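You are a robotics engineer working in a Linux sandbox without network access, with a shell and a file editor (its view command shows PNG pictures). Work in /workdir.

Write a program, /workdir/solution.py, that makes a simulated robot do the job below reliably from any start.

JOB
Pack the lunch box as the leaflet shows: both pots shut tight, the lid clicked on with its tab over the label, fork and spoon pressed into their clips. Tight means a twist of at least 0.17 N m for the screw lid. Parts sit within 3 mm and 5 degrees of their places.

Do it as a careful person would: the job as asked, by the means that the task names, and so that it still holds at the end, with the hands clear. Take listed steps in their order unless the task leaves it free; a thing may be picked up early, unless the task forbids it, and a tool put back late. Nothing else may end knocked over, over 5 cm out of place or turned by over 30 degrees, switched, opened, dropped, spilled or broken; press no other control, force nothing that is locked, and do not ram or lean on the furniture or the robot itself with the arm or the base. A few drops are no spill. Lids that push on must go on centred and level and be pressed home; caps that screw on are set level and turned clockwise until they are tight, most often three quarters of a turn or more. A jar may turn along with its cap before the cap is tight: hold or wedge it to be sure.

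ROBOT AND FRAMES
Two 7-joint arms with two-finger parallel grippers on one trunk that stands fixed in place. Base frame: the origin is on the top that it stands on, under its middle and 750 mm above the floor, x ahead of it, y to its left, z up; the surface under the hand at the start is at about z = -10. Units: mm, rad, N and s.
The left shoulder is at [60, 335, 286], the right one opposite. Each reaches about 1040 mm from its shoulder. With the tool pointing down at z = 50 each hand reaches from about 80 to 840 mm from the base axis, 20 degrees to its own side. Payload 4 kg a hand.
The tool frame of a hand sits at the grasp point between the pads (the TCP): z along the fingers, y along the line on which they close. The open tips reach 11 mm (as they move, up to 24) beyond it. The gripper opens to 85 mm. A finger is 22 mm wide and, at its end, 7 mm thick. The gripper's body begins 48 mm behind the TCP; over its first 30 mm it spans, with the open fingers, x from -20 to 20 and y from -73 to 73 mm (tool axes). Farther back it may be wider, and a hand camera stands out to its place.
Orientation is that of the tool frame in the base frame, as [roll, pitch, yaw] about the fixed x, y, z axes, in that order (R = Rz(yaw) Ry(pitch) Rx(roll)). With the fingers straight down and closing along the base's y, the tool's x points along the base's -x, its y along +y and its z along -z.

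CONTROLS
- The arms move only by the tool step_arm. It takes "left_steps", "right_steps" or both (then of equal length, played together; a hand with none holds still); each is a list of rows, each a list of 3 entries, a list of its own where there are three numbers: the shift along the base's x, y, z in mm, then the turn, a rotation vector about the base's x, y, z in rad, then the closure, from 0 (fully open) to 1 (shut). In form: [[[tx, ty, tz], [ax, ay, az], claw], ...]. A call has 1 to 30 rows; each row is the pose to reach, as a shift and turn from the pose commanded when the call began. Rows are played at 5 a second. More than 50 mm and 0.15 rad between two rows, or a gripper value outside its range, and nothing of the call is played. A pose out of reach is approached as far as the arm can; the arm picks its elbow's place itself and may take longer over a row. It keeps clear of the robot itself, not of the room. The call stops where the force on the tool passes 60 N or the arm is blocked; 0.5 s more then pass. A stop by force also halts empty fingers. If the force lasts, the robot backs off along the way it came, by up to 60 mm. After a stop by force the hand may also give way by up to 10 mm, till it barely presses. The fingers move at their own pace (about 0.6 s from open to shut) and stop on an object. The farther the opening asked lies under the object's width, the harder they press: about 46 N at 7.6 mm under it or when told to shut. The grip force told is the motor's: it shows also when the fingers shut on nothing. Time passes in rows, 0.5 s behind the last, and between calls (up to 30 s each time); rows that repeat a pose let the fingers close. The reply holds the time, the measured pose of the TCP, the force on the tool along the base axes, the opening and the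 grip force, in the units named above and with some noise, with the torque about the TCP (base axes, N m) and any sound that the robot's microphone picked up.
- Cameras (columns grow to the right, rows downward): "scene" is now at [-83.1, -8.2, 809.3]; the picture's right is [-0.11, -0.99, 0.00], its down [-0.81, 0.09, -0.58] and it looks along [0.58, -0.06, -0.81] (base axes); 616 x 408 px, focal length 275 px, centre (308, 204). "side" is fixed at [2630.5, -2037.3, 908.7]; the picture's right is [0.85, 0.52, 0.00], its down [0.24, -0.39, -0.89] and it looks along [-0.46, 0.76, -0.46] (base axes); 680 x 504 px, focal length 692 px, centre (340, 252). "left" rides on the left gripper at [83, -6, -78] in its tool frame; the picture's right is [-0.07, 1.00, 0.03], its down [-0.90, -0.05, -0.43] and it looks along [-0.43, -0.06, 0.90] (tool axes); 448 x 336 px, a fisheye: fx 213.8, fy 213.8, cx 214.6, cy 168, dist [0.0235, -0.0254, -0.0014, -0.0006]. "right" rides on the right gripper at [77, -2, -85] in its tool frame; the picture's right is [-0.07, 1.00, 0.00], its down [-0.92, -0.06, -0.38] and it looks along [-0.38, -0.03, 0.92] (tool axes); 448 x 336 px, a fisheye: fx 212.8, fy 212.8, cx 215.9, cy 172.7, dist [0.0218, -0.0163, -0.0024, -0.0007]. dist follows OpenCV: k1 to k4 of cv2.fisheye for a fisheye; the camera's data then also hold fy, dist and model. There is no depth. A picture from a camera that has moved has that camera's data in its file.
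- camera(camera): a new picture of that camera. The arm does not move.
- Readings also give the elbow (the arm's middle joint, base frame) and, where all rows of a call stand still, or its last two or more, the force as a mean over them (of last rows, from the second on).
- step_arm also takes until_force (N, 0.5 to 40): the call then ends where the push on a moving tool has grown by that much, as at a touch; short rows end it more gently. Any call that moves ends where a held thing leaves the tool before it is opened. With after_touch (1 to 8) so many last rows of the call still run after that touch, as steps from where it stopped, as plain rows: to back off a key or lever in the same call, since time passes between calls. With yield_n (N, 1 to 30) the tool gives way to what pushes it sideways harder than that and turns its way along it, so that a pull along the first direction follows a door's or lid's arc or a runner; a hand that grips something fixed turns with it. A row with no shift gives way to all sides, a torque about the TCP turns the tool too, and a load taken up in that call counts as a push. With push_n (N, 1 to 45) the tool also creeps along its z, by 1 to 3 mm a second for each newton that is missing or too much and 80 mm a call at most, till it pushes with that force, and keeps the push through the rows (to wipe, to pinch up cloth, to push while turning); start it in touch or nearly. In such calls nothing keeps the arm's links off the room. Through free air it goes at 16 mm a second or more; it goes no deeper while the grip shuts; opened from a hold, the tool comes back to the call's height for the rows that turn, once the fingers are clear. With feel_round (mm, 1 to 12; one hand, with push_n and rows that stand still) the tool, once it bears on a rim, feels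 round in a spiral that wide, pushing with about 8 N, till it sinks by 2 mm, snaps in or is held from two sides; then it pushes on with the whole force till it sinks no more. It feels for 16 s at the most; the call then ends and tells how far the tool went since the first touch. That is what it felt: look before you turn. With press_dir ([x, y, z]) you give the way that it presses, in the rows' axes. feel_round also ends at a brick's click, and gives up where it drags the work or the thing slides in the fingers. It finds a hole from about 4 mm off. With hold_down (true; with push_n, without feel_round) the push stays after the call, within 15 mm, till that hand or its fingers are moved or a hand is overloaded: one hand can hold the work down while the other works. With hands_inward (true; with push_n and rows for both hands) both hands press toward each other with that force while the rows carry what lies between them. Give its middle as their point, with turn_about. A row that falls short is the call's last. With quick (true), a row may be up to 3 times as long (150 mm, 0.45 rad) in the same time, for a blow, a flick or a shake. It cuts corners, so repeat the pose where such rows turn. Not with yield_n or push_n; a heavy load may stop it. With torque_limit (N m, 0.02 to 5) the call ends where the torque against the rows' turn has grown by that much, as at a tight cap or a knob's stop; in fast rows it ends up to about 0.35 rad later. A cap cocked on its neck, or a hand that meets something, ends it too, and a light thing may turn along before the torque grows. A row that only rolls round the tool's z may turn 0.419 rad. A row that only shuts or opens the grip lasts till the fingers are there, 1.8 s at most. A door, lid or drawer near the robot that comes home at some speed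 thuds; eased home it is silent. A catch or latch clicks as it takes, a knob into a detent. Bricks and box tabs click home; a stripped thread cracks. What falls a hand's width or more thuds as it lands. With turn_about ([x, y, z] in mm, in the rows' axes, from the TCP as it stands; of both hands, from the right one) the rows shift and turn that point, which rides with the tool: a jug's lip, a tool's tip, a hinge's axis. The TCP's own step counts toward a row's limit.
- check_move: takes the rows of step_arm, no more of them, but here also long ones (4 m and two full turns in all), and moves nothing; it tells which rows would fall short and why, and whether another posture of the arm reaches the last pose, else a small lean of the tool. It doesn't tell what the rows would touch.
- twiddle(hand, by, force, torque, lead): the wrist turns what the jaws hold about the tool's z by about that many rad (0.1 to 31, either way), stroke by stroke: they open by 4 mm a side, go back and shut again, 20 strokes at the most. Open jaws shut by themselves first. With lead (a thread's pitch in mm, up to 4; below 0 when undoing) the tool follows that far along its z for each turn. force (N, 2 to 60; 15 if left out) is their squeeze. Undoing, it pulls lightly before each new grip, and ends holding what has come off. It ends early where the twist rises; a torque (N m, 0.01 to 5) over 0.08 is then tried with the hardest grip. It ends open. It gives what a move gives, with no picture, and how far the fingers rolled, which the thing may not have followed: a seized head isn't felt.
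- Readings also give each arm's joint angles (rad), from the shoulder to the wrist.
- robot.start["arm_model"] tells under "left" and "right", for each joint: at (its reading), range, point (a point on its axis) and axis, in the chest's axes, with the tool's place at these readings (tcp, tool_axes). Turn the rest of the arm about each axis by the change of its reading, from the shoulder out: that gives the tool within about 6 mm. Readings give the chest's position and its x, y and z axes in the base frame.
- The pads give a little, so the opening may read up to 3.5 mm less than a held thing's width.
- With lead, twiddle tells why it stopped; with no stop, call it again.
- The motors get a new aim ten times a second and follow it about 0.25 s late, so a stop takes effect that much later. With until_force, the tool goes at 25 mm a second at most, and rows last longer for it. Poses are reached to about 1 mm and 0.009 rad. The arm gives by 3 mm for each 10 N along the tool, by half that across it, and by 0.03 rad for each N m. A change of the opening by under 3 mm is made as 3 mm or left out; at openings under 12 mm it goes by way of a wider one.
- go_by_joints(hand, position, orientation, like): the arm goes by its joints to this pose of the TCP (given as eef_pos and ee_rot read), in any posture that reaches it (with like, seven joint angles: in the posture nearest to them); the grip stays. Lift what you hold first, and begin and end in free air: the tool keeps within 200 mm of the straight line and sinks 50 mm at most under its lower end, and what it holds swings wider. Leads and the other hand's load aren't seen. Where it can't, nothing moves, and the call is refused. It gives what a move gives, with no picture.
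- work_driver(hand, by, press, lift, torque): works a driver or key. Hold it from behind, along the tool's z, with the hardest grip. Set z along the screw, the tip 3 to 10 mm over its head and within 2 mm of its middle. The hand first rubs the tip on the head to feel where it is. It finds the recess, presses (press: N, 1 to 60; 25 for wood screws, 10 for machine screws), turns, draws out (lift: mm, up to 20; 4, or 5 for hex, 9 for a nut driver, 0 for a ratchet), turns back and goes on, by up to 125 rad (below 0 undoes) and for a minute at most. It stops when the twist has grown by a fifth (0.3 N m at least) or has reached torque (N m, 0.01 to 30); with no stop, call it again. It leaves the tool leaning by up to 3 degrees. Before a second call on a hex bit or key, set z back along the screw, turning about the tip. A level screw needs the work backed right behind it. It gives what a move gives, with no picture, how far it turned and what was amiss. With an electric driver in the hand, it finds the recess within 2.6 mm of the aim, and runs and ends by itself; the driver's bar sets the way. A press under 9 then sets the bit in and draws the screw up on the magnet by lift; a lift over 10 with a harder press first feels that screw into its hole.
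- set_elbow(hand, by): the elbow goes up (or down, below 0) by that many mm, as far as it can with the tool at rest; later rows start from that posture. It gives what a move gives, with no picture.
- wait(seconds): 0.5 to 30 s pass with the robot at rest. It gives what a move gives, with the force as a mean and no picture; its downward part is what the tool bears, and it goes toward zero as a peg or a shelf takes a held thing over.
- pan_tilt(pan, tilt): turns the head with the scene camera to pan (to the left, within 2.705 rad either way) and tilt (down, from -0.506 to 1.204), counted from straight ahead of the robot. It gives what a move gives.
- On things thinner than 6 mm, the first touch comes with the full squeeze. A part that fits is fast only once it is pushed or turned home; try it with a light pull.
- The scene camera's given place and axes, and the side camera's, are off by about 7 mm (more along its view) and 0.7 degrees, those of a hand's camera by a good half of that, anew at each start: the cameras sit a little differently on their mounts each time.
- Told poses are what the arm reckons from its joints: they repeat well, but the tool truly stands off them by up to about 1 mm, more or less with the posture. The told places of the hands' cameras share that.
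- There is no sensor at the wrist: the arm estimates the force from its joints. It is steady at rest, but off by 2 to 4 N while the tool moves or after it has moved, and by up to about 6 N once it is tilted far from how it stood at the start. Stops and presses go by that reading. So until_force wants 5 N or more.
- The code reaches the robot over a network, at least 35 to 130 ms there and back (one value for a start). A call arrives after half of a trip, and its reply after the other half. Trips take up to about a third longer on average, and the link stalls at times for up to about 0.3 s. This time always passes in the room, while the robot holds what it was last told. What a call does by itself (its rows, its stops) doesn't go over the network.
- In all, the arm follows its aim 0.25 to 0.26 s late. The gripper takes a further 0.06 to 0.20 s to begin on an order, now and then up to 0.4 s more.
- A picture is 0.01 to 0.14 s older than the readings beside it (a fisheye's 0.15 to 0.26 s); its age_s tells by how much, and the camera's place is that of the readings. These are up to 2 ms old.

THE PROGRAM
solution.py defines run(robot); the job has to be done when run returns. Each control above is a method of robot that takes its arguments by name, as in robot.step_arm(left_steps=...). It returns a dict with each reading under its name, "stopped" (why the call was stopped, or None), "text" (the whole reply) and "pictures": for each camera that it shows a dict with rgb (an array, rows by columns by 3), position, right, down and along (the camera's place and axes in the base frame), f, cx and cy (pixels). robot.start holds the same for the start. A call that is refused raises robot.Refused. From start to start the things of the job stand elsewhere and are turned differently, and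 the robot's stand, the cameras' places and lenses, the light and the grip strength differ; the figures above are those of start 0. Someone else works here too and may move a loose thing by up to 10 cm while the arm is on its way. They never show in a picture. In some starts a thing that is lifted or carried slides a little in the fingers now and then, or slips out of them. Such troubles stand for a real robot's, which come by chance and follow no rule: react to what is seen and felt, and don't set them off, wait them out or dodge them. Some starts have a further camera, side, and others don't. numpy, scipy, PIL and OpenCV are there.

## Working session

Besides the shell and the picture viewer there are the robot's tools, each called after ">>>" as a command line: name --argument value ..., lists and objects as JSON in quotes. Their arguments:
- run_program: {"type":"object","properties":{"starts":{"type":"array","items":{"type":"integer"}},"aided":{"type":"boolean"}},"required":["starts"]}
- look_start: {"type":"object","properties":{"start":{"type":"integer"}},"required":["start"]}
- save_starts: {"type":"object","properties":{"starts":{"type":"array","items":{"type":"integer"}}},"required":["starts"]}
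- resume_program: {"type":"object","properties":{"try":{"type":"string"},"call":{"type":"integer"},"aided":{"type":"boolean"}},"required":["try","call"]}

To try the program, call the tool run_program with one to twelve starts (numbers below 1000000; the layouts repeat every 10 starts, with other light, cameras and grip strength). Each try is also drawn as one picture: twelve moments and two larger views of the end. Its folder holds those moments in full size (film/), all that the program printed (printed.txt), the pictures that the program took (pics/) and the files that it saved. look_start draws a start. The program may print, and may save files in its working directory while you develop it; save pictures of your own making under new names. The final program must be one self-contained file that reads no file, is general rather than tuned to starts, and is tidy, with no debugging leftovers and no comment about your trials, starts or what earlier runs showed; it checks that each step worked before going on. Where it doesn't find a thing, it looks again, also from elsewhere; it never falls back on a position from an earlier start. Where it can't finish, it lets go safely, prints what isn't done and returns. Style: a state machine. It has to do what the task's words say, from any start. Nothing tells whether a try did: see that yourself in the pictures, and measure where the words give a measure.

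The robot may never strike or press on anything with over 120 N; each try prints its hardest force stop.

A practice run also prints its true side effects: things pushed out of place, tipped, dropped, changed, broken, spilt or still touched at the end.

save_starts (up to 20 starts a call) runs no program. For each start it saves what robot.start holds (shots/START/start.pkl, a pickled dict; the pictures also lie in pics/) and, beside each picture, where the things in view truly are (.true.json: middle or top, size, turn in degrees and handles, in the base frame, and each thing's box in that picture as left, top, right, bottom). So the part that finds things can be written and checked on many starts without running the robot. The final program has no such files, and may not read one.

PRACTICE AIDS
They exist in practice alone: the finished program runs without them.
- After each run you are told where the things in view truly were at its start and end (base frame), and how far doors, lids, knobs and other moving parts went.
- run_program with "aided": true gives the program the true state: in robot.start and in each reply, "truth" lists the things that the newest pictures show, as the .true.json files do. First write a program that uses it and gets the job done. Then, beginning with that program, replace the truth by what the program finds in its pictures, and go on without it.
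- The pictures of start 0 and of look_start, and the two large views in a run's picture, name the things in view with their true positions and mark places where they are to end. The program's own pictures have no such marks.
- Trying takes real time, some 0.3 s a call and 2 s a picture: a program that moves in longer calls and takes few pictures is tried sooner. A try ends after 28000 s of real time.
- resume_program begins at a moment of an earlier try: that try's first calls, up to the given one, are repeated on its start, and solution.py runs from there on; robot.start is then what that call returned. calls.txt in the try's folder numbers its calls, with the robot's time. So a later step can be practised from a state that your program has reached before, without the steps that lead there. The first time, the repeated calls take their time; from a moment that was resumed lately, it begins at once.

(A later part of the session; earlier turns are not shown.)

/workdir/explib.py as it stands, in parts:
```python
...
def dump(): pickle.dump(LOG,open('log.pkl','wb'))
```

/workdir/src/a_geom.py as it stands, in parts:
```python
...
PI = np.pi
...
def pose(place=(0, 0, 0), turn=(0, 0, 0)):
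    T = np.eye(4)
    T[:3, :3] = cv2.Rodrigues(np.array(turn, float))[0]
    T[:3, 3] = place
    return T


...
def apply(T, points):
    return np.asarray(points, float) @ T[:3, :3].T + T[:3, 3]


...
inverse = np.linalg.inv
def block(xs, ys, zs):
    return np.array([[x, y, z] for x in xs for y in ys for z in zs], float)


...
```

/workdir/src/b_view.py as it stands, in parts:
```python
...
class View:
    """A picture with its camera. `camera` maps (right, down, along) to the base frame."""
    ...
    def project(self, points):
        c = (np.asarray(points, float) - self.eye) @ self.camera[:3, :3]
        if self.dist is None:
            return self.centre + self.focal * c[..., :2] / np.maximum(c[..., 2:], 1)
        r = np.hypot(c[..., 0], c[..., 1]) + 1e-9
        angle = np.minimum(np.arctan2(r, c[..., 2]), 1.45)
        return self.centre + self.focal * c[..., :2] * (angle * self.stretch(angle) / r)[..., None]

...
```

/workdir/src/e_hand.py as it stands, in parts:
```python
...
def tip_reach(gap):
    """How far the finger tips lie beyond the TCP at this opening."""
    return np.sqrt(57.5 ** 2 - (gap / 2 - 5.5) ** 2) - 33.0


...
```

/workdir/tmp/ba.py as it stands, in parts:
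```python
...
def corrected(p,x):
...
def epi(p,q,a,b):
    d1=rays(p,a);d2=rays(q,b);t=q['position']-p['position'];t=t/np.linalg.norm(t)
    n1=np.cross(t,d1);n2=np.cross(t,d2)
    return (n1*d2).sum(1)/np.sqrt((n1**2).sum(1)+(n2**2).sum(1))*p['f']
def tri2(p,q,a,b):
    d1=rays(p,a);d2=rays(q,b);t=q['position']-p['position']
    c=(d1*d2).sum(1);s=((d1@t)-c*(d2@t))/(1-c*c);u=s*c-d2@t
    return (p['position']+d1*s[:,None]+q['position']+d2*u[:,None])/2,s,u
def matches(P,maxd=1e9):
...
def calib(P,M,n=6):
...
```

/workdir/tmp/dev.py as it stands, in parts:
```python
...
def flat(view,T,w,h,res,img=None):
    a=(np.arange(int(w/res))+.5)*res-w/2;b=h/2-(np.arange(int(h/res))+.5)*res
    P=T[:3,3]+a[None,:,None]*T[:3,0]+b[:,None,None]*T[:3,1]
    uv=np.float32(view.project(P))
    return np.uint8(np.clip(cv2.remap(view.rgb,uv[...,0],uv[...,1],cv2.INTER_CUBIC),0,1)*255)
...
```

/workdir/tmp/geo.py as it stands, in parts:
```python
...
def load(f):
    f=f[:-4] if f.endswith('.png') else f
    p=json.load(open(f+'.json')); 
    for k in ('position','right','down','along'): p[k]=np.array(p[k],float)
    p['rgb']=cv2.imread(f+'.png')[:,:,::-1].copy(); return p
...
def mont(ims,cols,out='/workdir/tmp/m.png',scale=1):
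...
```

>>> run_program --starts '[10,3,4,15,6,7,8,9]' --aided true

```text
start 10: the program ran to its end; ended at 142 s after 94 calls; force stops 0; side effects: none; picture: runs/005_start10/film.png
truly, at the start (base frame, mm): long divider middle [362.0, -115.0, 21.0], turned -71.0 degrees; short divider middle [607.0, -219.0, 21.0], turned 76.0 degrees; short divider middle [596.0, -10.0, 21.0], turned -85.0 degrees; dip pot middle [364.0, 30.0, 19.0], turned 94.0 degrees; raisin pot middle [422.0, 194.0, 19.0], turned -100.0 degrees; baking cup middle [517.0, 42.0, 13.0], turned 94.0 degrees; mini quiche middle [580.0, 109.0, 15.0], turned -102.0 degrees; baking cup middle [511.0, 125.0, 13.0], turned 94.0 degrees; mini quiche middle [368.0, 103.0, 15.0], turned -149.0 degrees; clementine middle [483.0, 206.0, 21.0], turned 29.0 degrees; ice pack middle [349.0, 205.0, 14.0], turned -12.0 degrees; snap lid middle [422.0, 49.0, 7.0], turned -153.0 degrees; screw lid middle [438.0, 110.0, 7.0], turned 60.0 degrees; lunch box lid middle [460.0, -374.0, 16.0], turned -86.0 degrees; lunch fork middle [574.0, -383.0, 13.0], turned -76.0 degrees; lunch spoon middle [628.0, -373.0, 13.0], turned 94.0 degrees
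truly, at the end (base frame, mm): long divider middle [362.0, -115.0, 21.0], turned -71.0 degrees; short divider middle [607.0, -219.0, 21.0], turned 76.0 degrees; short divider middle [596.0, -10.0, 21.0], turned -85.0 degrees; dip pot middle [364.0, 30.0, 19.0], turned 94.0 degrees; raisin pot middle [422.0, 194.0, 19.0], turned -100.0 degrees; baking cup middle [517.0, 42.0, 13.0], turned 94.0 degrees; mini quiche middle [580.0, 109.0, 15.0], turned -102.0 degrees; baking cup middle [511.0, 125.0, 13.0], turned 94.0 degrees; mini quiche middle [368.0, 103.0, 15.0], turned -149.0 degrees; clementine middle [483.0, 206.0, 21.0], turned 29.0 degrees; ice pack middle [349.0, 205.0, 14.0], turned -12.0 degrees; snap lid middle [422.0, 49.0, 7.0], turned -153.0 degrees; screw lid middle [438.0, 110.0, 7.0], turned 60.0 degrees; lunch box lid middle [460.0, -374.0, 16.0], turned -86.0 degrees; lunch fork middle [574.0, -383.0, 13.0], turned -76.0 degrees; lunch spoon middle [628.0, -373.0, 13.0], turned 94.0 degrees
[ 0.096  0.34  -0.553  1.431  0.18   1.421  2.491] [ 0.37   0.297 -0.154  1.442  0.045  1.407  2.616] 1.6 
[-0.709  0.712 -1.492  1.609  0.712  1.489  2.313] [-0.365  0.342 -0.661  1.62   0.218  1.253  2.803] 4.0 the arm can: row 1
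chest position: [-0.0, -0.0, 285.7]
chest axes: [[1.0, 0.0, 0.0], [0.0, 1.0, 0.0], [0.0, 0.0, 1.0]]
head pan, tilt: [-0.166, 0.829]
right [-0.11   0.66   0.115  0.937 -0.066  1.55   0.042] [ 316.1 -363.8  618.2]
left [ 0.639  0.641  0.733  1.087 -0.408  1.553  0.278] [268.9 184.2 620. ]
[0.3895059  0.37380927 0.54529235 0.0023576  0.00251401 0.00229143] [0.87307849 1.07686419 1.3        0.00584508 0.00769052 0.00540888]

start 3: the program ran to its end; ended at 153 s after 97 calls; force stops 0; side effects: none; picture: runs/005_start3/film.png
truly, at the start (base frame, mm): long divider middle [348.0, -66.0, 23.0], turned -87.0 degrees; short divider middle [604.0, -157.0, 23.0], turned 109.0 degrees; short divider middle [592.0, 25.0, 23.0], turned 117.0 degrees; dip pot middle [433.0, 273.0, 21.0], turned 133.0 degrees; raisin pot middle [517.0, 298.0, 21.0], turned 26.0 degrees; baking cup middle [512.0, 119.0, 14.0], turned 93.0 degrees; mini quiche middle [360.0, 193.0, 16.0], turned -42.0 degrees; baking cup middle [508.0, 206.0, 14.0], turned 93.0 degrees; mini quiche middle [351.0, 127.0, 16.0], turned 63.0 degrees; clementine middle [349.0, 278.0, 23.0], turned 179.0 degrees; ice pack middle [586.0, 210.0, 16.0], turned 54.0 degrees; snap lid middle [444.0, 188.0, 9.0], turned -160.0 degrees; screw lid middle [414.0, 100.0, 9.0], turned -90.0 degrees; lunch box lid middle [436.0, -345.0, 18.0], turned -91.0 degrees; lunch fork middle [552.0, -339.0, 14.0], turned -95.0 degrees; lunch spoon middle [614.0, -332.0, 15.0], turned 84.0 degrees
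truly, at the end (base frame, mm): long divider middle [348.0, -66.0, 23.0], turned -87.0 degrees; short divider middle [604.0, -157.0, 23.0], turned 109.0 degrees; short divider middle [592.0, 25.0, 23.0], turned 117.0 degrees; dip pot middle [433.0, 273.0, 21.0], turned 133.0 degrees; raisin pot middle [517.0, 298.0, 21.0], turned 26.0 degrees; baking cup middle [512.0, 119.0, 14.0], turned 93.0 degrees; mini quiche middle [368.0, 223.0, 16.0], turned -41.0 degrees; baking cup middle [508.0, 206.0, 14.0], turned 93.0 degrees; mini quiche middle [351.0, 127.0, 16.0], turned 63.0 degrees; clementine middle [349.0, 278.0, 23.0], turned 179.0 degrees; ice pack middle [586.0, 210.0, 16.0], turned 54.0 degrees; snap lid middle [444.0, 188.0, 9.0], turned -160.0 degrees; screw lid middle [414.0, 100.0, 9.0], turned -90.0 degrees; lunch box lid middle [436.0, -345.0, 18.0], turned -91.0 degrees; lunch fork middle [552.0, -339.0, 14.0], turned -95.0 degrees; lunch spoon middle [614.0, -332.0, 15.0], turned 84.0 degrees
[ 0.616  0.557  1.044  1.487 -0.483  1.375 -2.686] [ 0.335  0.438  0.536  1.475 -0.227  1.288 -2.92 ] 1.8 
[ 0.079  0.37  -0.567  1.55   0.204  1.281  2.468] [ 0.3    0.328 -0.244  1.559  0.082  1.265  2.585] 3.3  the arm can: row 1
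chest position: [0.0, -0.0, 285.6]
chest axes: [[1.0, 0.0, 0.0], [0.0, 1.0, 0.0], [0.0, 0.0, 1.0]]
head pan, tilt: [-0.089, 0.956]
right [ 0.194  0.616  0.501  1.058 -0.284  1.529  0.194] [ 302.  -288.8  627.1]
left [ 0.087  0.536 -0.134  1.157  0.066  1.452 -0.044] [273.9 317.  648.1]
[0.42342158 0.34994381 0.51898338 0.00320601 0.00385622 0.00288446] [0.8641461  0.73269506 1.5        0.00858824 0.00842247 0.00691943]

start 4: the program ran to its end; ended at 144 s after 94 calls; force stops 0; side effects: none; picture: runs/005_start4/film.png
truly, at the start (base frame, mm): long divider middle [338.0, -110.0, 23.0], turned -79.0 degrees; short divider middle [590.0, -157.0, 23.0], turned 66.0 degrees; short divider middle [577.0, 19.0, 23.0], turned 78.0 degrees; dip pot middle [302.0, 222.0, 21.0], turned -1.0 degrees; raisin pot middle [316.0, 160.0, 21.0], turned 21.0 degrees; baking cup middle [491.0, 91.0, 14.0], turned 98.0 degrees; mini quiche middle [409.0, 247.0, 16.0], turned 137.0 degrees; baking cup middle [480.0, 175.0, 14.0], turned 98.0 degrees; mini quiche middle [469.0, 259.0, 16.0], turned 179.0 degrees; clementine middle [327.0, 92.0, 23.0], turned -62.0 degrees; ice pack middle [553.0, 169.0, 16.0], turned -121.0 degrees; snap lid middle [407.0, 176.0, 9.0], turned -25.0 degrees; screw lid middle [425.0, 71.0, 9.0], turned 131.0 degrees; lunch box lid middle [453.0, -332.0, 18.0], turned -87.0 degrees; lunch fork middle [572.0, -330.0, 15.0], turned -89.0 degrees; lunch spoon middle [629.0, -323.0, 15.0], turned 98.0 degrees
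truly, at the end (base frame, mm): long divider middle [338.0, -110.0, 23.0], turned -79.0 degrees; short divider middle [590.0, -157.0, 23.0], turned 66.0 degrees; short divider middle [577.0, 19.0, 23.0], turned 78.0 degrees; dip pot middle [302.0, 222.0, 21.0], turned -1.0 degrees; raisin pot middle [316.0, 160.0, 21.0], turned 21.0 degrees; baking cup middle [491.0, 91.0, 14.0], turned 98.0 degrees; mini quiche middle [409.0, 247.0, 16.0], turned 137.0 degrees; baking cup middle [480.0, 175.0, 14.0], turned 98.0 degrees; mini quiche middle [469.0, 259.0, 16.0], turned 179.0 degrees; clementine middle [327.0, 92.0, 23.0], turned -62.0 degrees; ice pack middle [553.0, 169.0, 16.0], turned -121.0 degrees; snap lid middle [407.0, 176.0, 9.0], turned -25.0 degrees; screw lid middle [425.0, 71.0, 9.0], turned 131.0 degrees; lunch box lid middle [453.0, -332.0, 18.0], turned -87.0 degrees; lunch fork middle [572.0, -330.0, 15.0], turned -89.0 degrees; lunch spoon middle [629.0, -323.0, 15.0], turned 98.0 degrees
[ 0.047  0.248 -0.464  1.534  0.112  1.388  2.623] [ 0.047  0.248 -0.464  1.534  0.112  1.388  2.623] 0.9 
[-0.375  0.284 -0.981  1.494  0.236  1.487  2.536] [-0.208  0.227 -0.723  1.499  0.15   1.47   2.625] 2.3 the arm can: row 1
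chest position: [-0.1, -0.0, 285.9]
chest axes: [[1.0, 0.0, 0.0], [0.0, 1.0, 0.0], [0.0, 0.0, 1.0]]
head pan, tilt: [-0.192, 0.986]
right [-0.038  0.651  0.065  0.944 -0.042  1.543  0.026] [ 315. -345.  620.]
left [ 0.393  0.473  0.323  1.269 -0.148  1.431  0.12 ] [240.9 261.1 660. ]
[0.40276485 0.54007595 0.43255058 0.00254589 0.00352427 0.00283275] [0.82480697 1.27519303 0.9        0.00662287 0.00913591 0.00708827]

start 15: the program ran to its end; ended at 138 s after 94 calls; force stops 0; side effects: none; picture: runs/005_start15/film.png
truly, at the start (base frame, mm): long divider middle [327.0, -14.0, 25.0], turned -82.0 degrees; short divider middle [582.0, -90.0, 25.0], turned -59.0 degrees; short divider middle [570.0, 102.0, 25.0], turned -78.0 degrees; dip pot middle [424.0, 354.0, 23.0], turned 171.0 degrees; raisin pot middle [363.0, 317.0, 23.0], turned 3.0 degrees; baking cup middle [468.0, 180.0, 16.0], turned 98.0 degrees; mini quiche middle [300.0, 311.0, 18.0], turned 127.0 degrees; baking cup middle [456.0, 264.0, 16.0], turned 98.0 degrees; mini quiche middle [312.0, 137.0, 18.0], turned -159.0 degrees; clementine middle [308.0, 227.0, 25.0], turned -172.0 degrees; ice pack middle [529.0, 264.0, 18.0], turned 5.0 degrees; snap lid middle [382.0, 243.0, 11.0], turned 167.0 degrees; screw lid middle [403.0, 163.0, 11.0], turned -8.0 degrees; lunch box lid middle [439.0, -279.0, 20.0], turned -80.0 degrees; lunch fork middle [568.0, -249.0, 16.0], turned -70.0 degrees; lunch spoon middle [605.0, -246.0, 17.0], turned 102.0 degrees
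truly, at the end (base frame, mm): long divider middle [327.0, -14.0, 25.0], turned -82.0 degrees; short divider middle [582.0, -90.0, 25.0], turned -59.0 degrees; short divider middle [570.0, 102.0, 25.0], turned -78.0 degrees; dip pot middle [424.0, 354.0, 23.0], turned 171.0 degrees; raisin pot middle [363.0, 317.0, 23.0], turned 3.0 degrees; baking cup middle [468.0, 180.0, 16.0], turned 98.0 degrees; mini quiche middle [300.0, 311.0, 18.0], turned 127.0 degrees; baking cup middle [456.0, 264.0, 16.0], turned 98.0 degrees; mini quiche middle [312.0, 137.0, 18.0], turned -159.0 degrees; clementine middle [308.0, 227.0, 25.0], turned -172.0 degrees; ice pack middle [529.0, 264.0, 18.0], turned 5.0 degrees; snap lid middle [382.0, 243.0, 11.0], turned 167.0 degrees; screw lid middle [403.0, 163.0, 11.0], turned -8.0 degrees; lunch box lid middle [439.0, -279.0, 20.0], turned -80.0 degrees; lunch fork middle [568.0, -249.0, 16.0], turned -70.0 degrees; lunch spoon middle [605.0, -246.0, 17.0], turned 102.0 degrees
[-0.756  0.524 -1.208  1.536  0.492  1.422  2.662] [-0.335  0.305 -0.454  1.55   0.138  1.316  3.005] 2.3 
[ 0.438  0.473 -0.278  1.391  0.129  1.295  2.421] [ 0.438  0.473 -0.278  1.391  0.129  1.295  2.421] 3.1 the arm can: row 1
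chest position: [-0.0, -0.1, 285.9]
chest axes: [[1.0, 0.0, 0.0], [0.0, 1.0, 0.0], [0.0, 0.0, 1.0]]
head pan, tilt: [-0.024, 1.176]
right [ 0.293  0.609  0.414  1.044 -0.234  1.532  0.159] [ 294.  -265.1  628.8]
left [-0.635  0.674 -1.265  1.365  0.639  1.545 -0.538] [262.2 491.  619. ]
[0.38653315 0.42910478 0.36550479 0.00199347 0.00260775 0.00309176] [0.9393957  1.34122965 0.8        0.00442472 0.00587315 0.00788964]

start 6: the program ran to its end; ended at 147 s after 95 calls; force stops 0; side effects: none; picture: runs/005_start6/film.png
truly, at the start (base frame, mm): long divider middle [342.0, -123.0, 21.0], turned -53.0 degrees; short divider middle [559.0, -59.0, 21.0], turned 116.0 degrees; short divider middle [480.0, 109.0, 21.0], turned -50.0 degrees; dip pot middle [229.0, 200.0, 19.0], turned -152.0 degrees; raisin pot middle [187.0, 75.0, 19.0], turned 43.0 degrees; baking cup middle [371.0, 108.0, 13.0], turned 127.0 degrees; mini quiche middle [165.0, 157.0, 15.0], turned -122.0 degrees; baking cup middle [321.0, 175.0, 13.0], turned 127.0 degrees; mini quiche middle [394.0, 210.0, 15.0], turned -152.0 degrees; clementine middle [239.0, -7.0, 21.0], turned -141.0 degrees; ice pack middle [266.0, 253.0, 14.0], turned -38.0 degrees; snap lid middle [272.0, 122.0, 8.0], turned -16.0 degrees; screw lid middle [303.0, 43.0, 8.0], turned 31.0 degrees; lunch box lid middle [564.0, -274.0, 16.0], turned 133.0 degrees; lunch fork middle [649.0, -208.0, 13.0], turned 127.0 degrees; lunch spoon middle [700.0, -176.0, 13.0], turned 124.0 degrees
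truly, at the end (base frame, mm): long divider middle [342.0, -123.0, 21.0], turned -53.0 degrees; short divider middle [559.0, -59.0, 21.0], turned 116.0 degrees; short divider middle [480.0, 109.0, 21.0], turned -50.0 degrees; dip pot middle [238.0, 170.0, 19.0], turned -151.0 degrees; raisin pot middle [187.0, 75.0, 19.0], turned 43.0 degrees; baking cup middle [371.0, 108.0, 13.0], turned 127.0 degrees; mini quiche middle [165.0, 157.0, 15.0], turned -122.0 degrees; baking cup middle [321.0, 175.0, 13.0], turned 127.0 degrees; mini quiche middle [394.0, 210.0, 15.0], turned -152.0 degrees; clementine middle [239.0, -7.0, 21.0], turned -141.0 degrees; ice pack middle [266.0, 253.0, 14.0], turned -38.0 degrees; snap lid middle [272.0, 122.0, 8.0], turned -16.0 degrees; screw lid middle [303.0, 43.0, 8.0], turned 31.0 degrees; lunch box lid middle [564.0, -274.0, 16.0], turned 133.0 degrees; lunch fork middle [649.0, -208.0, 13.0], turned 127.0 degrees; lunch spoon middle [700.0, -176.0, 13.0], turned 124.0 degrees
[-0.365  0.344 -1.061  1.475  0.298  1.497  2.45 ] [ 0.265  0.195 -0.15   1.494  0.028  1.456  2.728] 2.6 
[ 0.007  0.361 -0.668  1.477  0.225  1.381  2.454] [ 0.188  0.316 -0.394  1.484  0.122  1.365  2.55 ] 3.9  the arm can: row 1
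chest position: [0.1, -0.1, 286.0]
chest axes: [[1.0, 0.0, 0.0], [0.0, 1.0, 0.0], [0.0, 0.0, 1.0]]
head pan, tilt: [-0.019, 1.035]
right [ 0.138  1.112 -1.091  0.08   1.056  1.983 -0.052] [ 432.1 -287.2  477. ]
left [-0.635  1.026 -2.161  1.848  0.843  1.892 -1.269] [339. 554. 508.]
[0.62461388 0.62142178 1.2718859  0.0035268  0.00398933 0.00278852] [1.44093470e+00 2.24554931e+00 7.30000000e+00 9.05951759e-03
 1.24349468e-02 6.77578933e-03]

start 7: the program ran to its end; ended at 135 s after 94 calls; force stops 0; side effects: none; picture: runs/005_start7/film.png
truly, at the start (base frame, mm): long divider middle [332.0, -60.0, 25.0], turned -86.0 degrees; short divider middle [600.0, -119.0, 25.0], turned -73.0 degrees; short divider middle [584.0, 47.0, 25.0], turned -58.0 degrees; dip pot middle [354.0, 110.0, 24.0], turned 37.0 degrees; raisin pot middle [459.0, 330.0, 24.0], turned 132.0 degrees; baking cup middle [493.0, 146.0, 17.0], turned 96.0 degrees; mini quiche middle [571.0, 245.0, 19.0], turned -143.0 degrees; baking cup middle [484.0, 232.0, 17.0], turned 96.0 degrees; mini quiche middle [319.0, 308.0, 19.0], turned 173.0 degrees; clementine middle [319.0, 234.0, 26.0], turned -167.0 degrees; ice pack middle [397.0, 321.0, 18.0], turned 103.0 degrees; snap lid middle [428.0, 133.0, 11.0], turned 33.0 degrees; screw lid middle [417.0, 201.0, 11.0], turned 175.0 degrees; lunch box lid middle [446.0, -287.0, 20.0], turned 86.0 degrees; lunch fork middle [582.0, -279.0, 17.0], turned -83.0 degrees; lunch spoon middle [620.0, -280.0, 17.0], turned 96.0 degrees
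truly, at the end (base frame, mm): long divider middle [332.0, -60.0, 25.0], turned -86.0 degrees; short divider middle [600.0, -119.0, 25.0], turned -73.0 degrees; short divider middle [584.0, 47.0, 25.0], turned -58.0 degrees; dip pot middle [354.0, 110.0, 24.0], turned 37.0 degrees; raisin pot middle [459.0, 330.0, 24.0], turned 132.0 degrees; baking cup middle [493.0, 146.0, 17.0], turned 96.0 degrees; mini quiche middle [571.0, 245.0, 19.0], turned -143.0 degrees; baking cup middle [484.0, 232.0, 17.0], turned 96.0 degrees; mini quiche middle [319.0, 308.0, 19.0], turned 173.0 degrees; clementine middle [319.0, 234.0, 26.0], turned -167.0 degrees; ice pack middle [397.0, 321.0, 18.0], turned 103.0 degrees; snap lid middle [428.0, 133.0, 11.0], turned 33.0 degrees; screw lid middle [417.0, 201.0, 11.0], turned 175.0 degrees; lunch box lid middle [446.0, -287.0, 20.0], turned 86.0 degrees; lunch fork middle [582.0, -279.0, 17.0], turned -83.0 degrees; lunch spoon middle [620.0, -280.0, 17.0], turned 96.0 degrees
[-0.857  0.597 -1.792  1.646  0.581  1.63   2.201] [-0.791  0.154 -1.155  1.648  0.143  1.431  2.761] 2.2 
[ 0.131  0.379 -0.553  1.447  0.201  1.37   2.447] [ 0.356  0.337 -0.216  1.456  0.073  1.354  2.564] 3.7 s the arm can: row 1
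chest position: [0.0, 0.1, 285.7]
chest axes: [[1.0, 0.0, 0.0], [0.0, 1.0, 0.0], [0.0, 0.0, 1.0]]
head pan, tilt: [-0.014, 0.972]
right [ 0.26   0.635  0.515  1.023 -0.295  1.552  0.188] [ 305.  -270.8  623.2]
left [-0.026  0.468 -0.218  1.271  0.101  1.41  -0.079] [248.  340.8 662.1]
[0.3859421  0.49387323 0.44204072 0.00325652 0.00331234 0.00350165] [0.82474043 0.95855712 1.         0.00675539 0.00733189 0.00930435]

start 8: the program ran to its end; ended at 135 s after 94 calls; force stops 0; side effects: none; picture: runs/005_start8/film.png
truly, at the start (base frame, mm): long divider middle [322.0, -49.0, 26.0], turned 96.0 degrees; short divider middle [571.0, -62.0, 26.0], turned 111.0 degrees; short divider middle [560.0, 112.0, 26.0], turned -58.0 degrees; dip pot middle [309.0, 207.0, 24.0], turned -26.0 degrees; raisin pot middle [367.0, 339.0, 24.0], turned 178.0 degrees; baking cup middle [473.0, 166.0, 17.0], turned 98.0 degrees; mini quiche middle [306.0, 142.0, 19.0], turned 104.0 degrees; baking cup middle [461.0, 251.0, 17.0], turned 98.0 degrees; mini quiche middle [547.0, 263.0, 19.0], turned 153.0 degrees; clementine middle [315.0, 297.0, 26.0], turned 167.0 degrees; ice pack middle [445.0, 342.0, 19.0], turned -15.0 degrees; snap lid middle [409.0, 150.0, 12.0], turned -44.0 degrees; screw lid middle [372.0, 240.0, 12.0], turned -3.0 degrees; lunch box lid middle [437.0, -263.0, 21.0], turned -86.0 degrees; lunch fork middle [567.0, -257.0, 18.0], turned 98.0 degrees; lunch spoon middle [618.0, -266.0, 18.0], turned 112.0 degrees
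truly, at the end (base frame, mm): long divider middle [322.0, -49.0, 26.0], turned 96.0 degrees; short divider middle [571.0, -62.0, 26.0], turned 111.0 degrees; short divider middle [560.0, 112.0, 26.0], turned -58.0 degrees; dip pot middle [309.0, 207.0, 24.0], turned -26.0 degrees; raisin pot middle [367.0, 339.0, 24.0], turned 178.0 degrees; baking cup middle [473.0, 166.0, 17.0], turned 98.0 degrees; mini quiche middle [306.0, 142.0, 19.0], turned 104.0 degrees; baking cup middle [461.0, 251.0, 17.0], turned 98.0 degrees; mini quiche middle [547.0, 263.0, 19.0], turned 153.0 degrees; clementine middle [315.0, 297.0, 26.0], turned 167.0 degrees; ice pack middle [445.0, 342.0, 19.0], turned -15.0 degrees; snap lid middle [409.0, 150.0, 12.0], turned -44.0 degrees; screw lid middle [372.0, 240.0, 12.0], turned -3.0 degrees; lunch box lid middle [437.0, -263.0, 21.0], turned -86.0 degrees; lunch fork middle [567.0, -257.0, 18.0], turned 98.0 degrees; lunch spoon middle [618.0, -266.0, 18.0], turned 112.0 degrees
[ 0.026  0.141 -0.309  1.705  0.045  1.3    2.796] [ 0.026  0.141 -0.309  1.705  0.045  1.3    2.796] 0.8 
[ 0.202  0.415 -0.525  1.403  0.208  1.377  2.41 ] [ 0.38   0.38  -0.246  1.41   0.091  1.363  2.513] 2.2 s the arm can: row 1
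chest position: [-0.2, 0.0, 285.8]
chest axes: [[1.0, 0.0, 0.0], [0.0, 1.0, 0.0], [0.0, 0.0, 1.0]]
head pan, tilt: [0.166, 1.127]
right [ 0.276  0.618  0.447  1.033 -0.258  1.538  0.171] [ 299.1 -268.9  626.9]
left [ 0.248  0.398  0.286  1.374 -0.11   1.389  0.101] [221.2 294.9 673.1]
[0.3732764  0.48577929 0.37453304 0.00309152 0.00290334 0.0029975 ] [0.83818873 1.26292191 0.9        0.00702112 0.00585826 0.00675688]

start 9: the program ran to its end; ended at 132 s after 93 calls; force stops 0; side effects: none; picture: runs/005_start9/film.png
truly, at the start (base frame, mm): long divider middle [323.0, -18.0, 27.0], turned -102.0 degrees; short divider middle [531.0, -156.0, 27.0], turned 50.0 degrees; short divider middle [574.0, -2.0, 27.0], turned 83.0 degrees; dip pot middle [373.0, 119.0, 26.0], turned -29.0 degrees; raisin pot middle [479.0, 296.0, 26.0], turned 83.0 degrees; baking cup middle [516.0, 101.0, 19.0], turned 78.0 degrees; mini quiche middle [383.0, 201.0, 21.0], turned -67.0 degrees; baking cup middle [533.0, 182.0, 19.0], turned 78.0 degrees; mini quiche middle [535.0, 254.0, 21.0], turned 73.0 degrees; clementine middle [407.0, 280.0, 28.0], turned 75.0 degrees; ice pack middle [599.0, 153.0, 20.0], turned 165.0 degrees; snap lid middle [469.0, 206.0, 14.0], turned 100.0 degrees; screw lid middle [442.0, 98.0, 14.0], turned 104.0 degrees; lunch box lid middle [343.0, -280.0, 22.0], turned -112.0 degrees; lunch fork middle [457.0, -317.0, 19.0], turned -102.0 degrees; lunch spoon middle [507.0, -314.0, 20.0], turned 69.0 degrees
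truly, at the end (base frame, mm): long divider middle [323.0, -18.0, 27.0], turned -102.0 degrees; short divider middle [531.0, -156.0, 27.0], turned 50.0 degrees; short divider middle [574.0, -2.0, 27.0], turned 83.0 degrees; dip pot middle [373.0, 119.0, 26.0], turned -29.0 degrees; raisin pot middle [479.0, 296.0, 26.0], turned 83.0 degrees; baking cup middle [516.0, 101.0, 19.0], turned 78.0 degrees; mini quiche middle [383.0, 201.0, 21.0], turned -67.0 degrees; baking cup middle [533.0, 182.0, 19.0], turned 78.0 degrees; mini quiche middle [535.0, 254.0, 21.0], turned 73.0 degrees; clementine middle [407.0, 280.0, 28.0], turned 75.0 degrees; ice pack middle [599.0, 153.0, 20.0], turned 165.0 degrees; snap lid middle [469.0, 206.0, 14.0], turned 100.0 degrees; screw lid middle [442.0, 98.0, 14.0], turned 104.0 degrees; lunch box lid middle [343.0, -280.0, 22.0], turned -112.0 degrees; lunch fork middle [457.0, -317.0, 19.0], turned -102.0 degrees; lunch spoon middle [507.0, -314.0, 20.0], turned 69.0 degrees
[-0.534  0.456 -1.005  1.593  0.396  1.312  2.615] [-0.36   0.365 -0.7    1.599  0.244  1.267  2.761] 1.4 
[ 0.127  0.408 -0.581  1.477  0.227  1.323  2.414] [ 0.288  0.37  -0.335  1.484  0.124  1.307  2.508] 2.8 s the arm can: row 1
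chest position: [0.0, 0.2, 286.0]
chest axes: [[1.0, 0.0, 0.0], [0.0, 1.0, 0.0], [0.0, 0.0, 1.0]]
head pan, tilt: [-0.024, 1.021]
right [ 0.166  0.314  0.38   1.494 -0.12   1.36   0.117] [ 191.  -314.1  685. ]
left [ 0.206  0.654  0.007  0.922 -0.005  1.569  0.007] [311.9 283.  618.8]
[0.40165451 0.4596343  0.49693435 0.00286484 0.00276906 0.00370398] [0.94451161 1.02382213 1.         0.00742787 0.00525746 0.00820076]
```

```bash
cd /workdir/tmp; cat > t2.py <<'EOF'
from dev import *
import ba
RUNS=['005_start10','004_start11','004_start12','005_start3','005_start4','005_start15','005_start6','005_start7','005_start8','005_start9']
ims=[];CAL={}
for r in RUNS:
    D=pickle.load(open(f'../runs/{r}/log.pkl','rb'));B=D['box']
    for side in('left','right'):
        LL=[l for l in D['log'] if l['side']==side]
        P=[l['pic'] for l in LL[:10]]
        M=ba.matches(P);print(r,side,end=' ');x=ba.calib(P,M)
        CAL[r,side]=pose(x[:3],x[3:])
    Q=[ba.corrected(p,x) for p in P]
    X=np.vstack([ba.tri2(Q[i],Q[j],a,b)[0][abs(ba.epi(Q[i],Q[j],a,b))<0.7] for i,j,a,b in M])
    X=apply(inverse(B),X);X=X[(X[:,2]>60)&(X[:,1]>170)&(X[:,1]<400)]
    c=least_squares(lambda c:X[:,1]-c[0]-c[1]*X[:,0]-c[2]*X[:,2],[170,0,.58],loss='cauchy').x;print('   plane',c,len(X),D['scale'])
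    T=B@pose([0,c[0]+c[2]*120,120],(0,0,np.arctan(c[1])))@pose(turn=(PI/2-np.arctan(c[2]),0,0))
    ims.append(flat(View(Q[9]),T,560,300,0.9))
pickle.dump(CAL,open('cal.pkl','wb'))
mont(ims,3)
EOF
python3 t2.py | sed 's/ sd.*//; s/\(med 0\....\)[0-9]*/\1/'
```

```text
005_start10 left 1580 med 0.238 [-3.473  2.353  3.06   0.002 -0.007 -0.001]
005_start10 right 1533 med 0.237 [ 0.487 -1.209  1.678  0.005 -0.003 -0.   ]
   plane [151.322   0.003   0.568] 535 1.0
004_start11 left 1485 med 0.289 [ 0.669 -2.752  7.165  0.004 -0.004  0.002]
004_start11 right 1192 med 0.208 [-2.387 -2.011  3.969 -0.004  0.008  0.003]
   plane [178.94   -0.041   0.581] 420 1.0134529147982063
004_start12 left 1989 med 0.265 [-1.895 -1.346  4.97   0.004  0.002 -0.001]
004_start12 right 1314 med 0.273 [ 0.447 -0.29   3.713 -0.004 -0.007  0.   ]
   plane [212.367  -0.004   0.525] 345 1.0134529147982063
005_start3 left 1829 med 0.239 [ 3.732 -0.374  2.142 -0.002  0.005  0.001]
005_start3 right 1844 med 0.201 [ 1.539 -2.133  2.621 -0.006  0.004 -0.   ]
   plane [186.886  -0.014   0.577] 568 1.053811659192825
005_start4 left 1818 med 0.237 [-1.662  0.972 -1.922 -0.004 -0.007 -0.   ]
005_start4 right 1176 med 0.206 [-0.611 -1.189  1.791 -0.007 -0.003 -0.003]
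   plane [207.276   0.023   0.579] 348 1.0134529147982063
005_start15 left 2218 med 0.229 [-0.286  5.47   3.651 -0.002  0.002 -0.   ]
005_start15 right 1940 med 0.293 [ 3.007 -2.264 -4.012 -0.004 -0.008  0.004]
   plane [183.553  -0.002   0.585] 600 1.0179372197309418
005_start6 left 1077 med 0.338 [ 1.732  2.936 -2.765 -0.003  0.005  0.007]
005_start6 right 1971 med 0.235 [ 1.296  3.261 -2.832  0.003  0.002  0.001]
   plane [200.845  -0.004   0.572] 687 0.9955156950672646
005_start7 left 1959 med 0.209 [ 1.244 -0.742  4.222  0.001  0.002 -0.006]
005_start7 right 1751 med 0.268 [-0.617  0.612  3.823  0.006  0.002 -0.   ]
   plane [189.861   0.036   0.569] 636 1.0358744394618835
005_start8 left 1381 med 0.366 [ 1.278 -0.496 -5.206 -0.008 -0.001  0.003]
005_start8 right 2044 med 0.216 [-1.114  1.166  1.603 -0.001 -0.     0.001]
   plane [178.305   0.075   0.569] 797 1.0269058295964126
005_start9 left 1750 med 0.296 [-2.949 -3.939 -6.727 -0.001  0.008 -0.001]
005_start9 right 1596 med 0.211 [ 0.89  -0.59   3.262 -0.005 -0.001  0.003]
   plane [178.445  -0.026   0.57 ] 554 1.0
```

View /workdir/tmp/m.png

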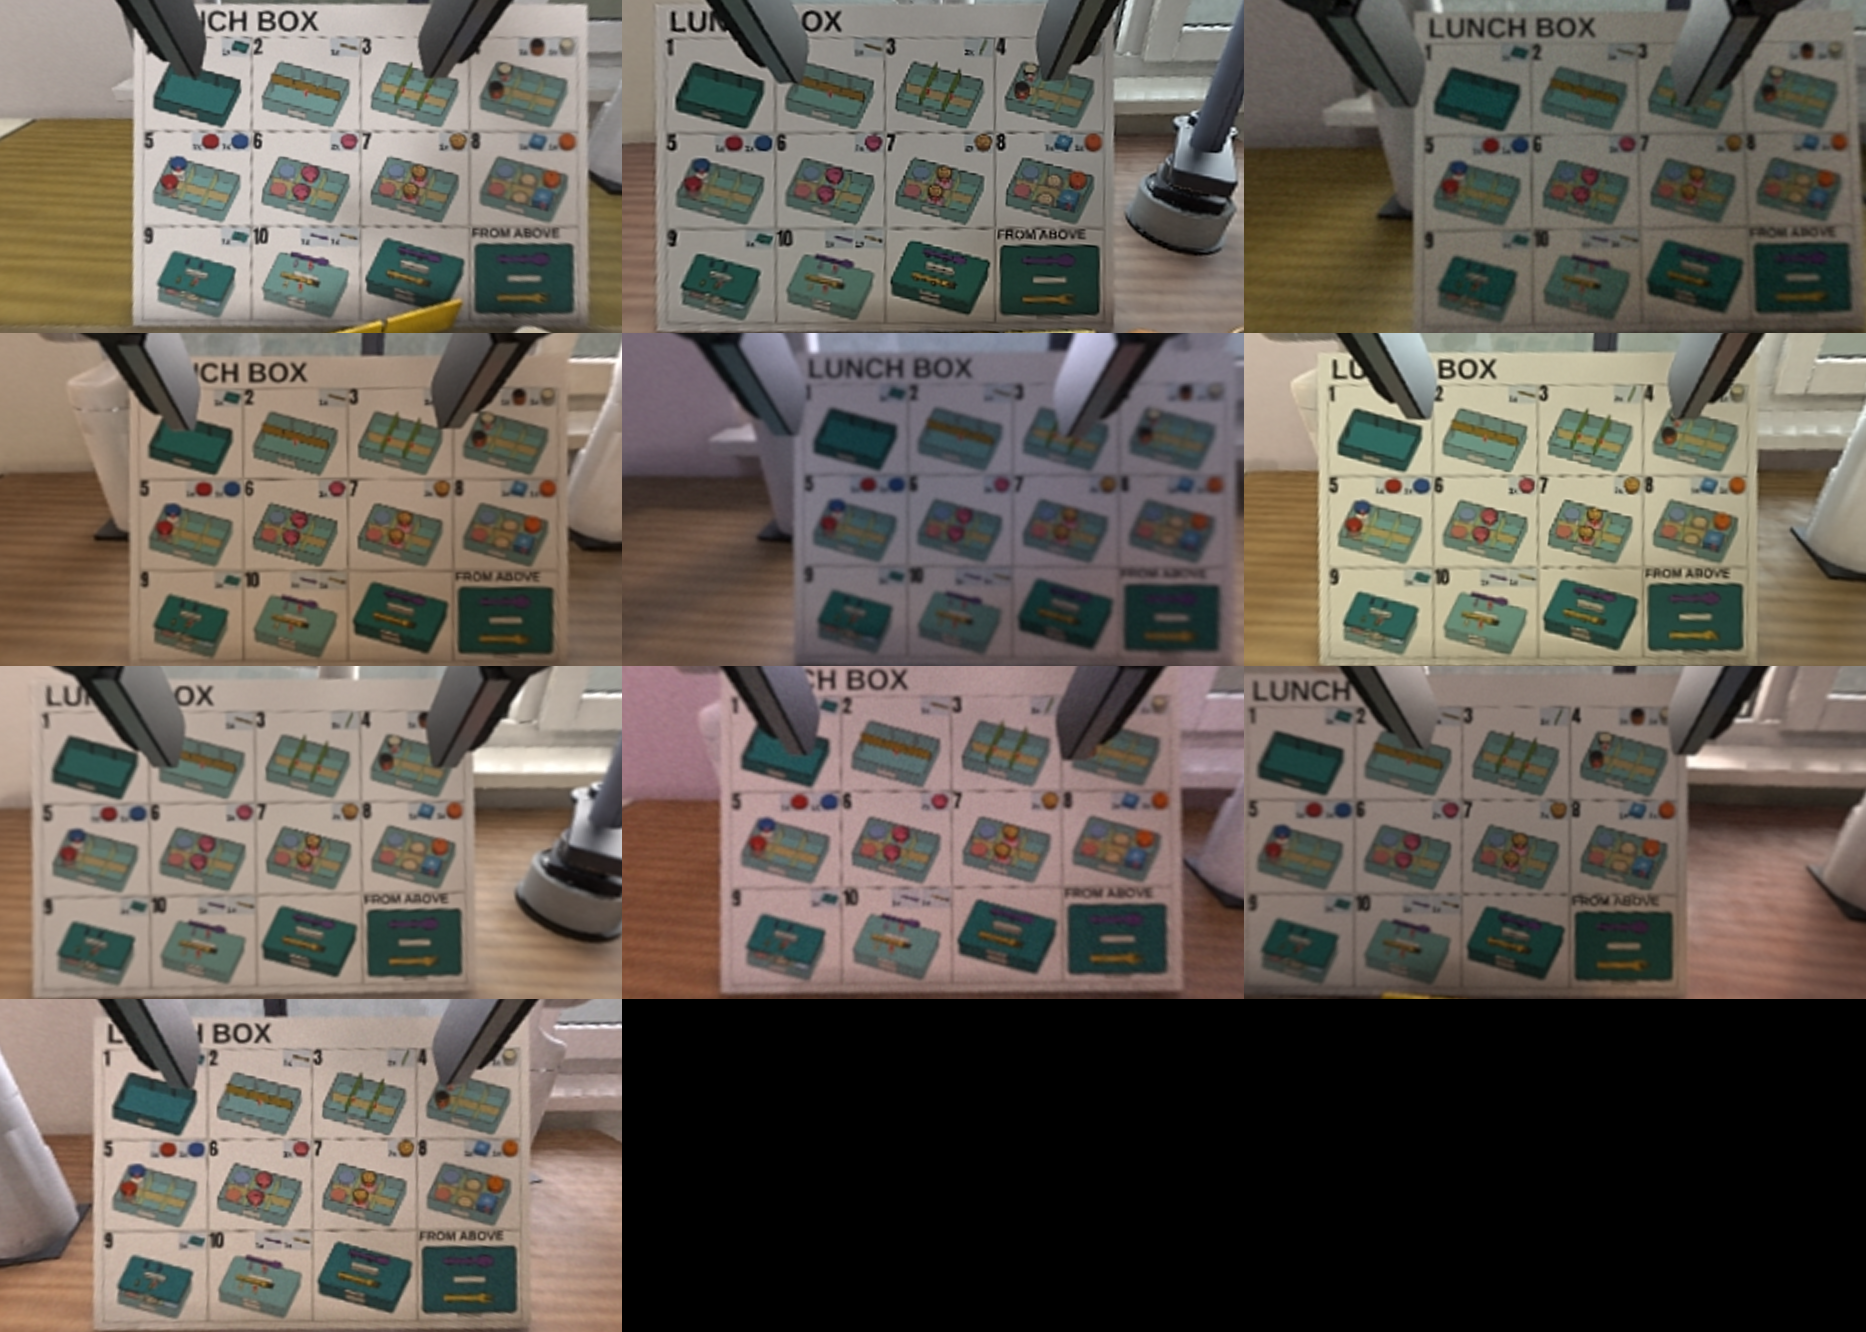

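```bash
cd /workdir/tmp; cat >> dev.py <<'EOF'
RUNS=['005_start10','004_start11','004_start12','005_start3','005_start4','005_start15','005_start6','005_start7','005_start8','005_start9']
def loadrun(r): return pickle.load(open(f'/workdir/runs/{r}/log.pkl','rb'))
EOF
cat > t3.py <<'EOF'
from dev import *
CAL=pickle.load(open('cal.pkl','rb'));ims=[]
for r,side in ((RUNS[0],'left'),(RUNS[4],'right'),(RUNS[5],'right')):
    D=loadrun(r)
    for l in [l for l in D['log'] if l['side']==side and l['tag']=='finger']:
        v=View(l['pic'],CAL[r,side]);g=l['gap'];t=tip_reach(g)
        im=cv2.resize(l['pic']['rgb'][130:,90:360],None,fx=2.2,fy=2.2,interpolation=cv2.INTER_CUBIC)
        for s in(1,-1):
            for p in v.project(apply(l['tcp'],block((-11,11),(s*g/2,s*(g/2+7)),(t,t-37.5)))):
                cv2.circle(im,tuple(int(a) for a in np.round((p-(90,130)+.5)*2.2-.5)),2,(255,0,0),-1)
        ims.append(im)
mont(ims,3)
EOF
python3 t3.py
```

```text
(no output)
```

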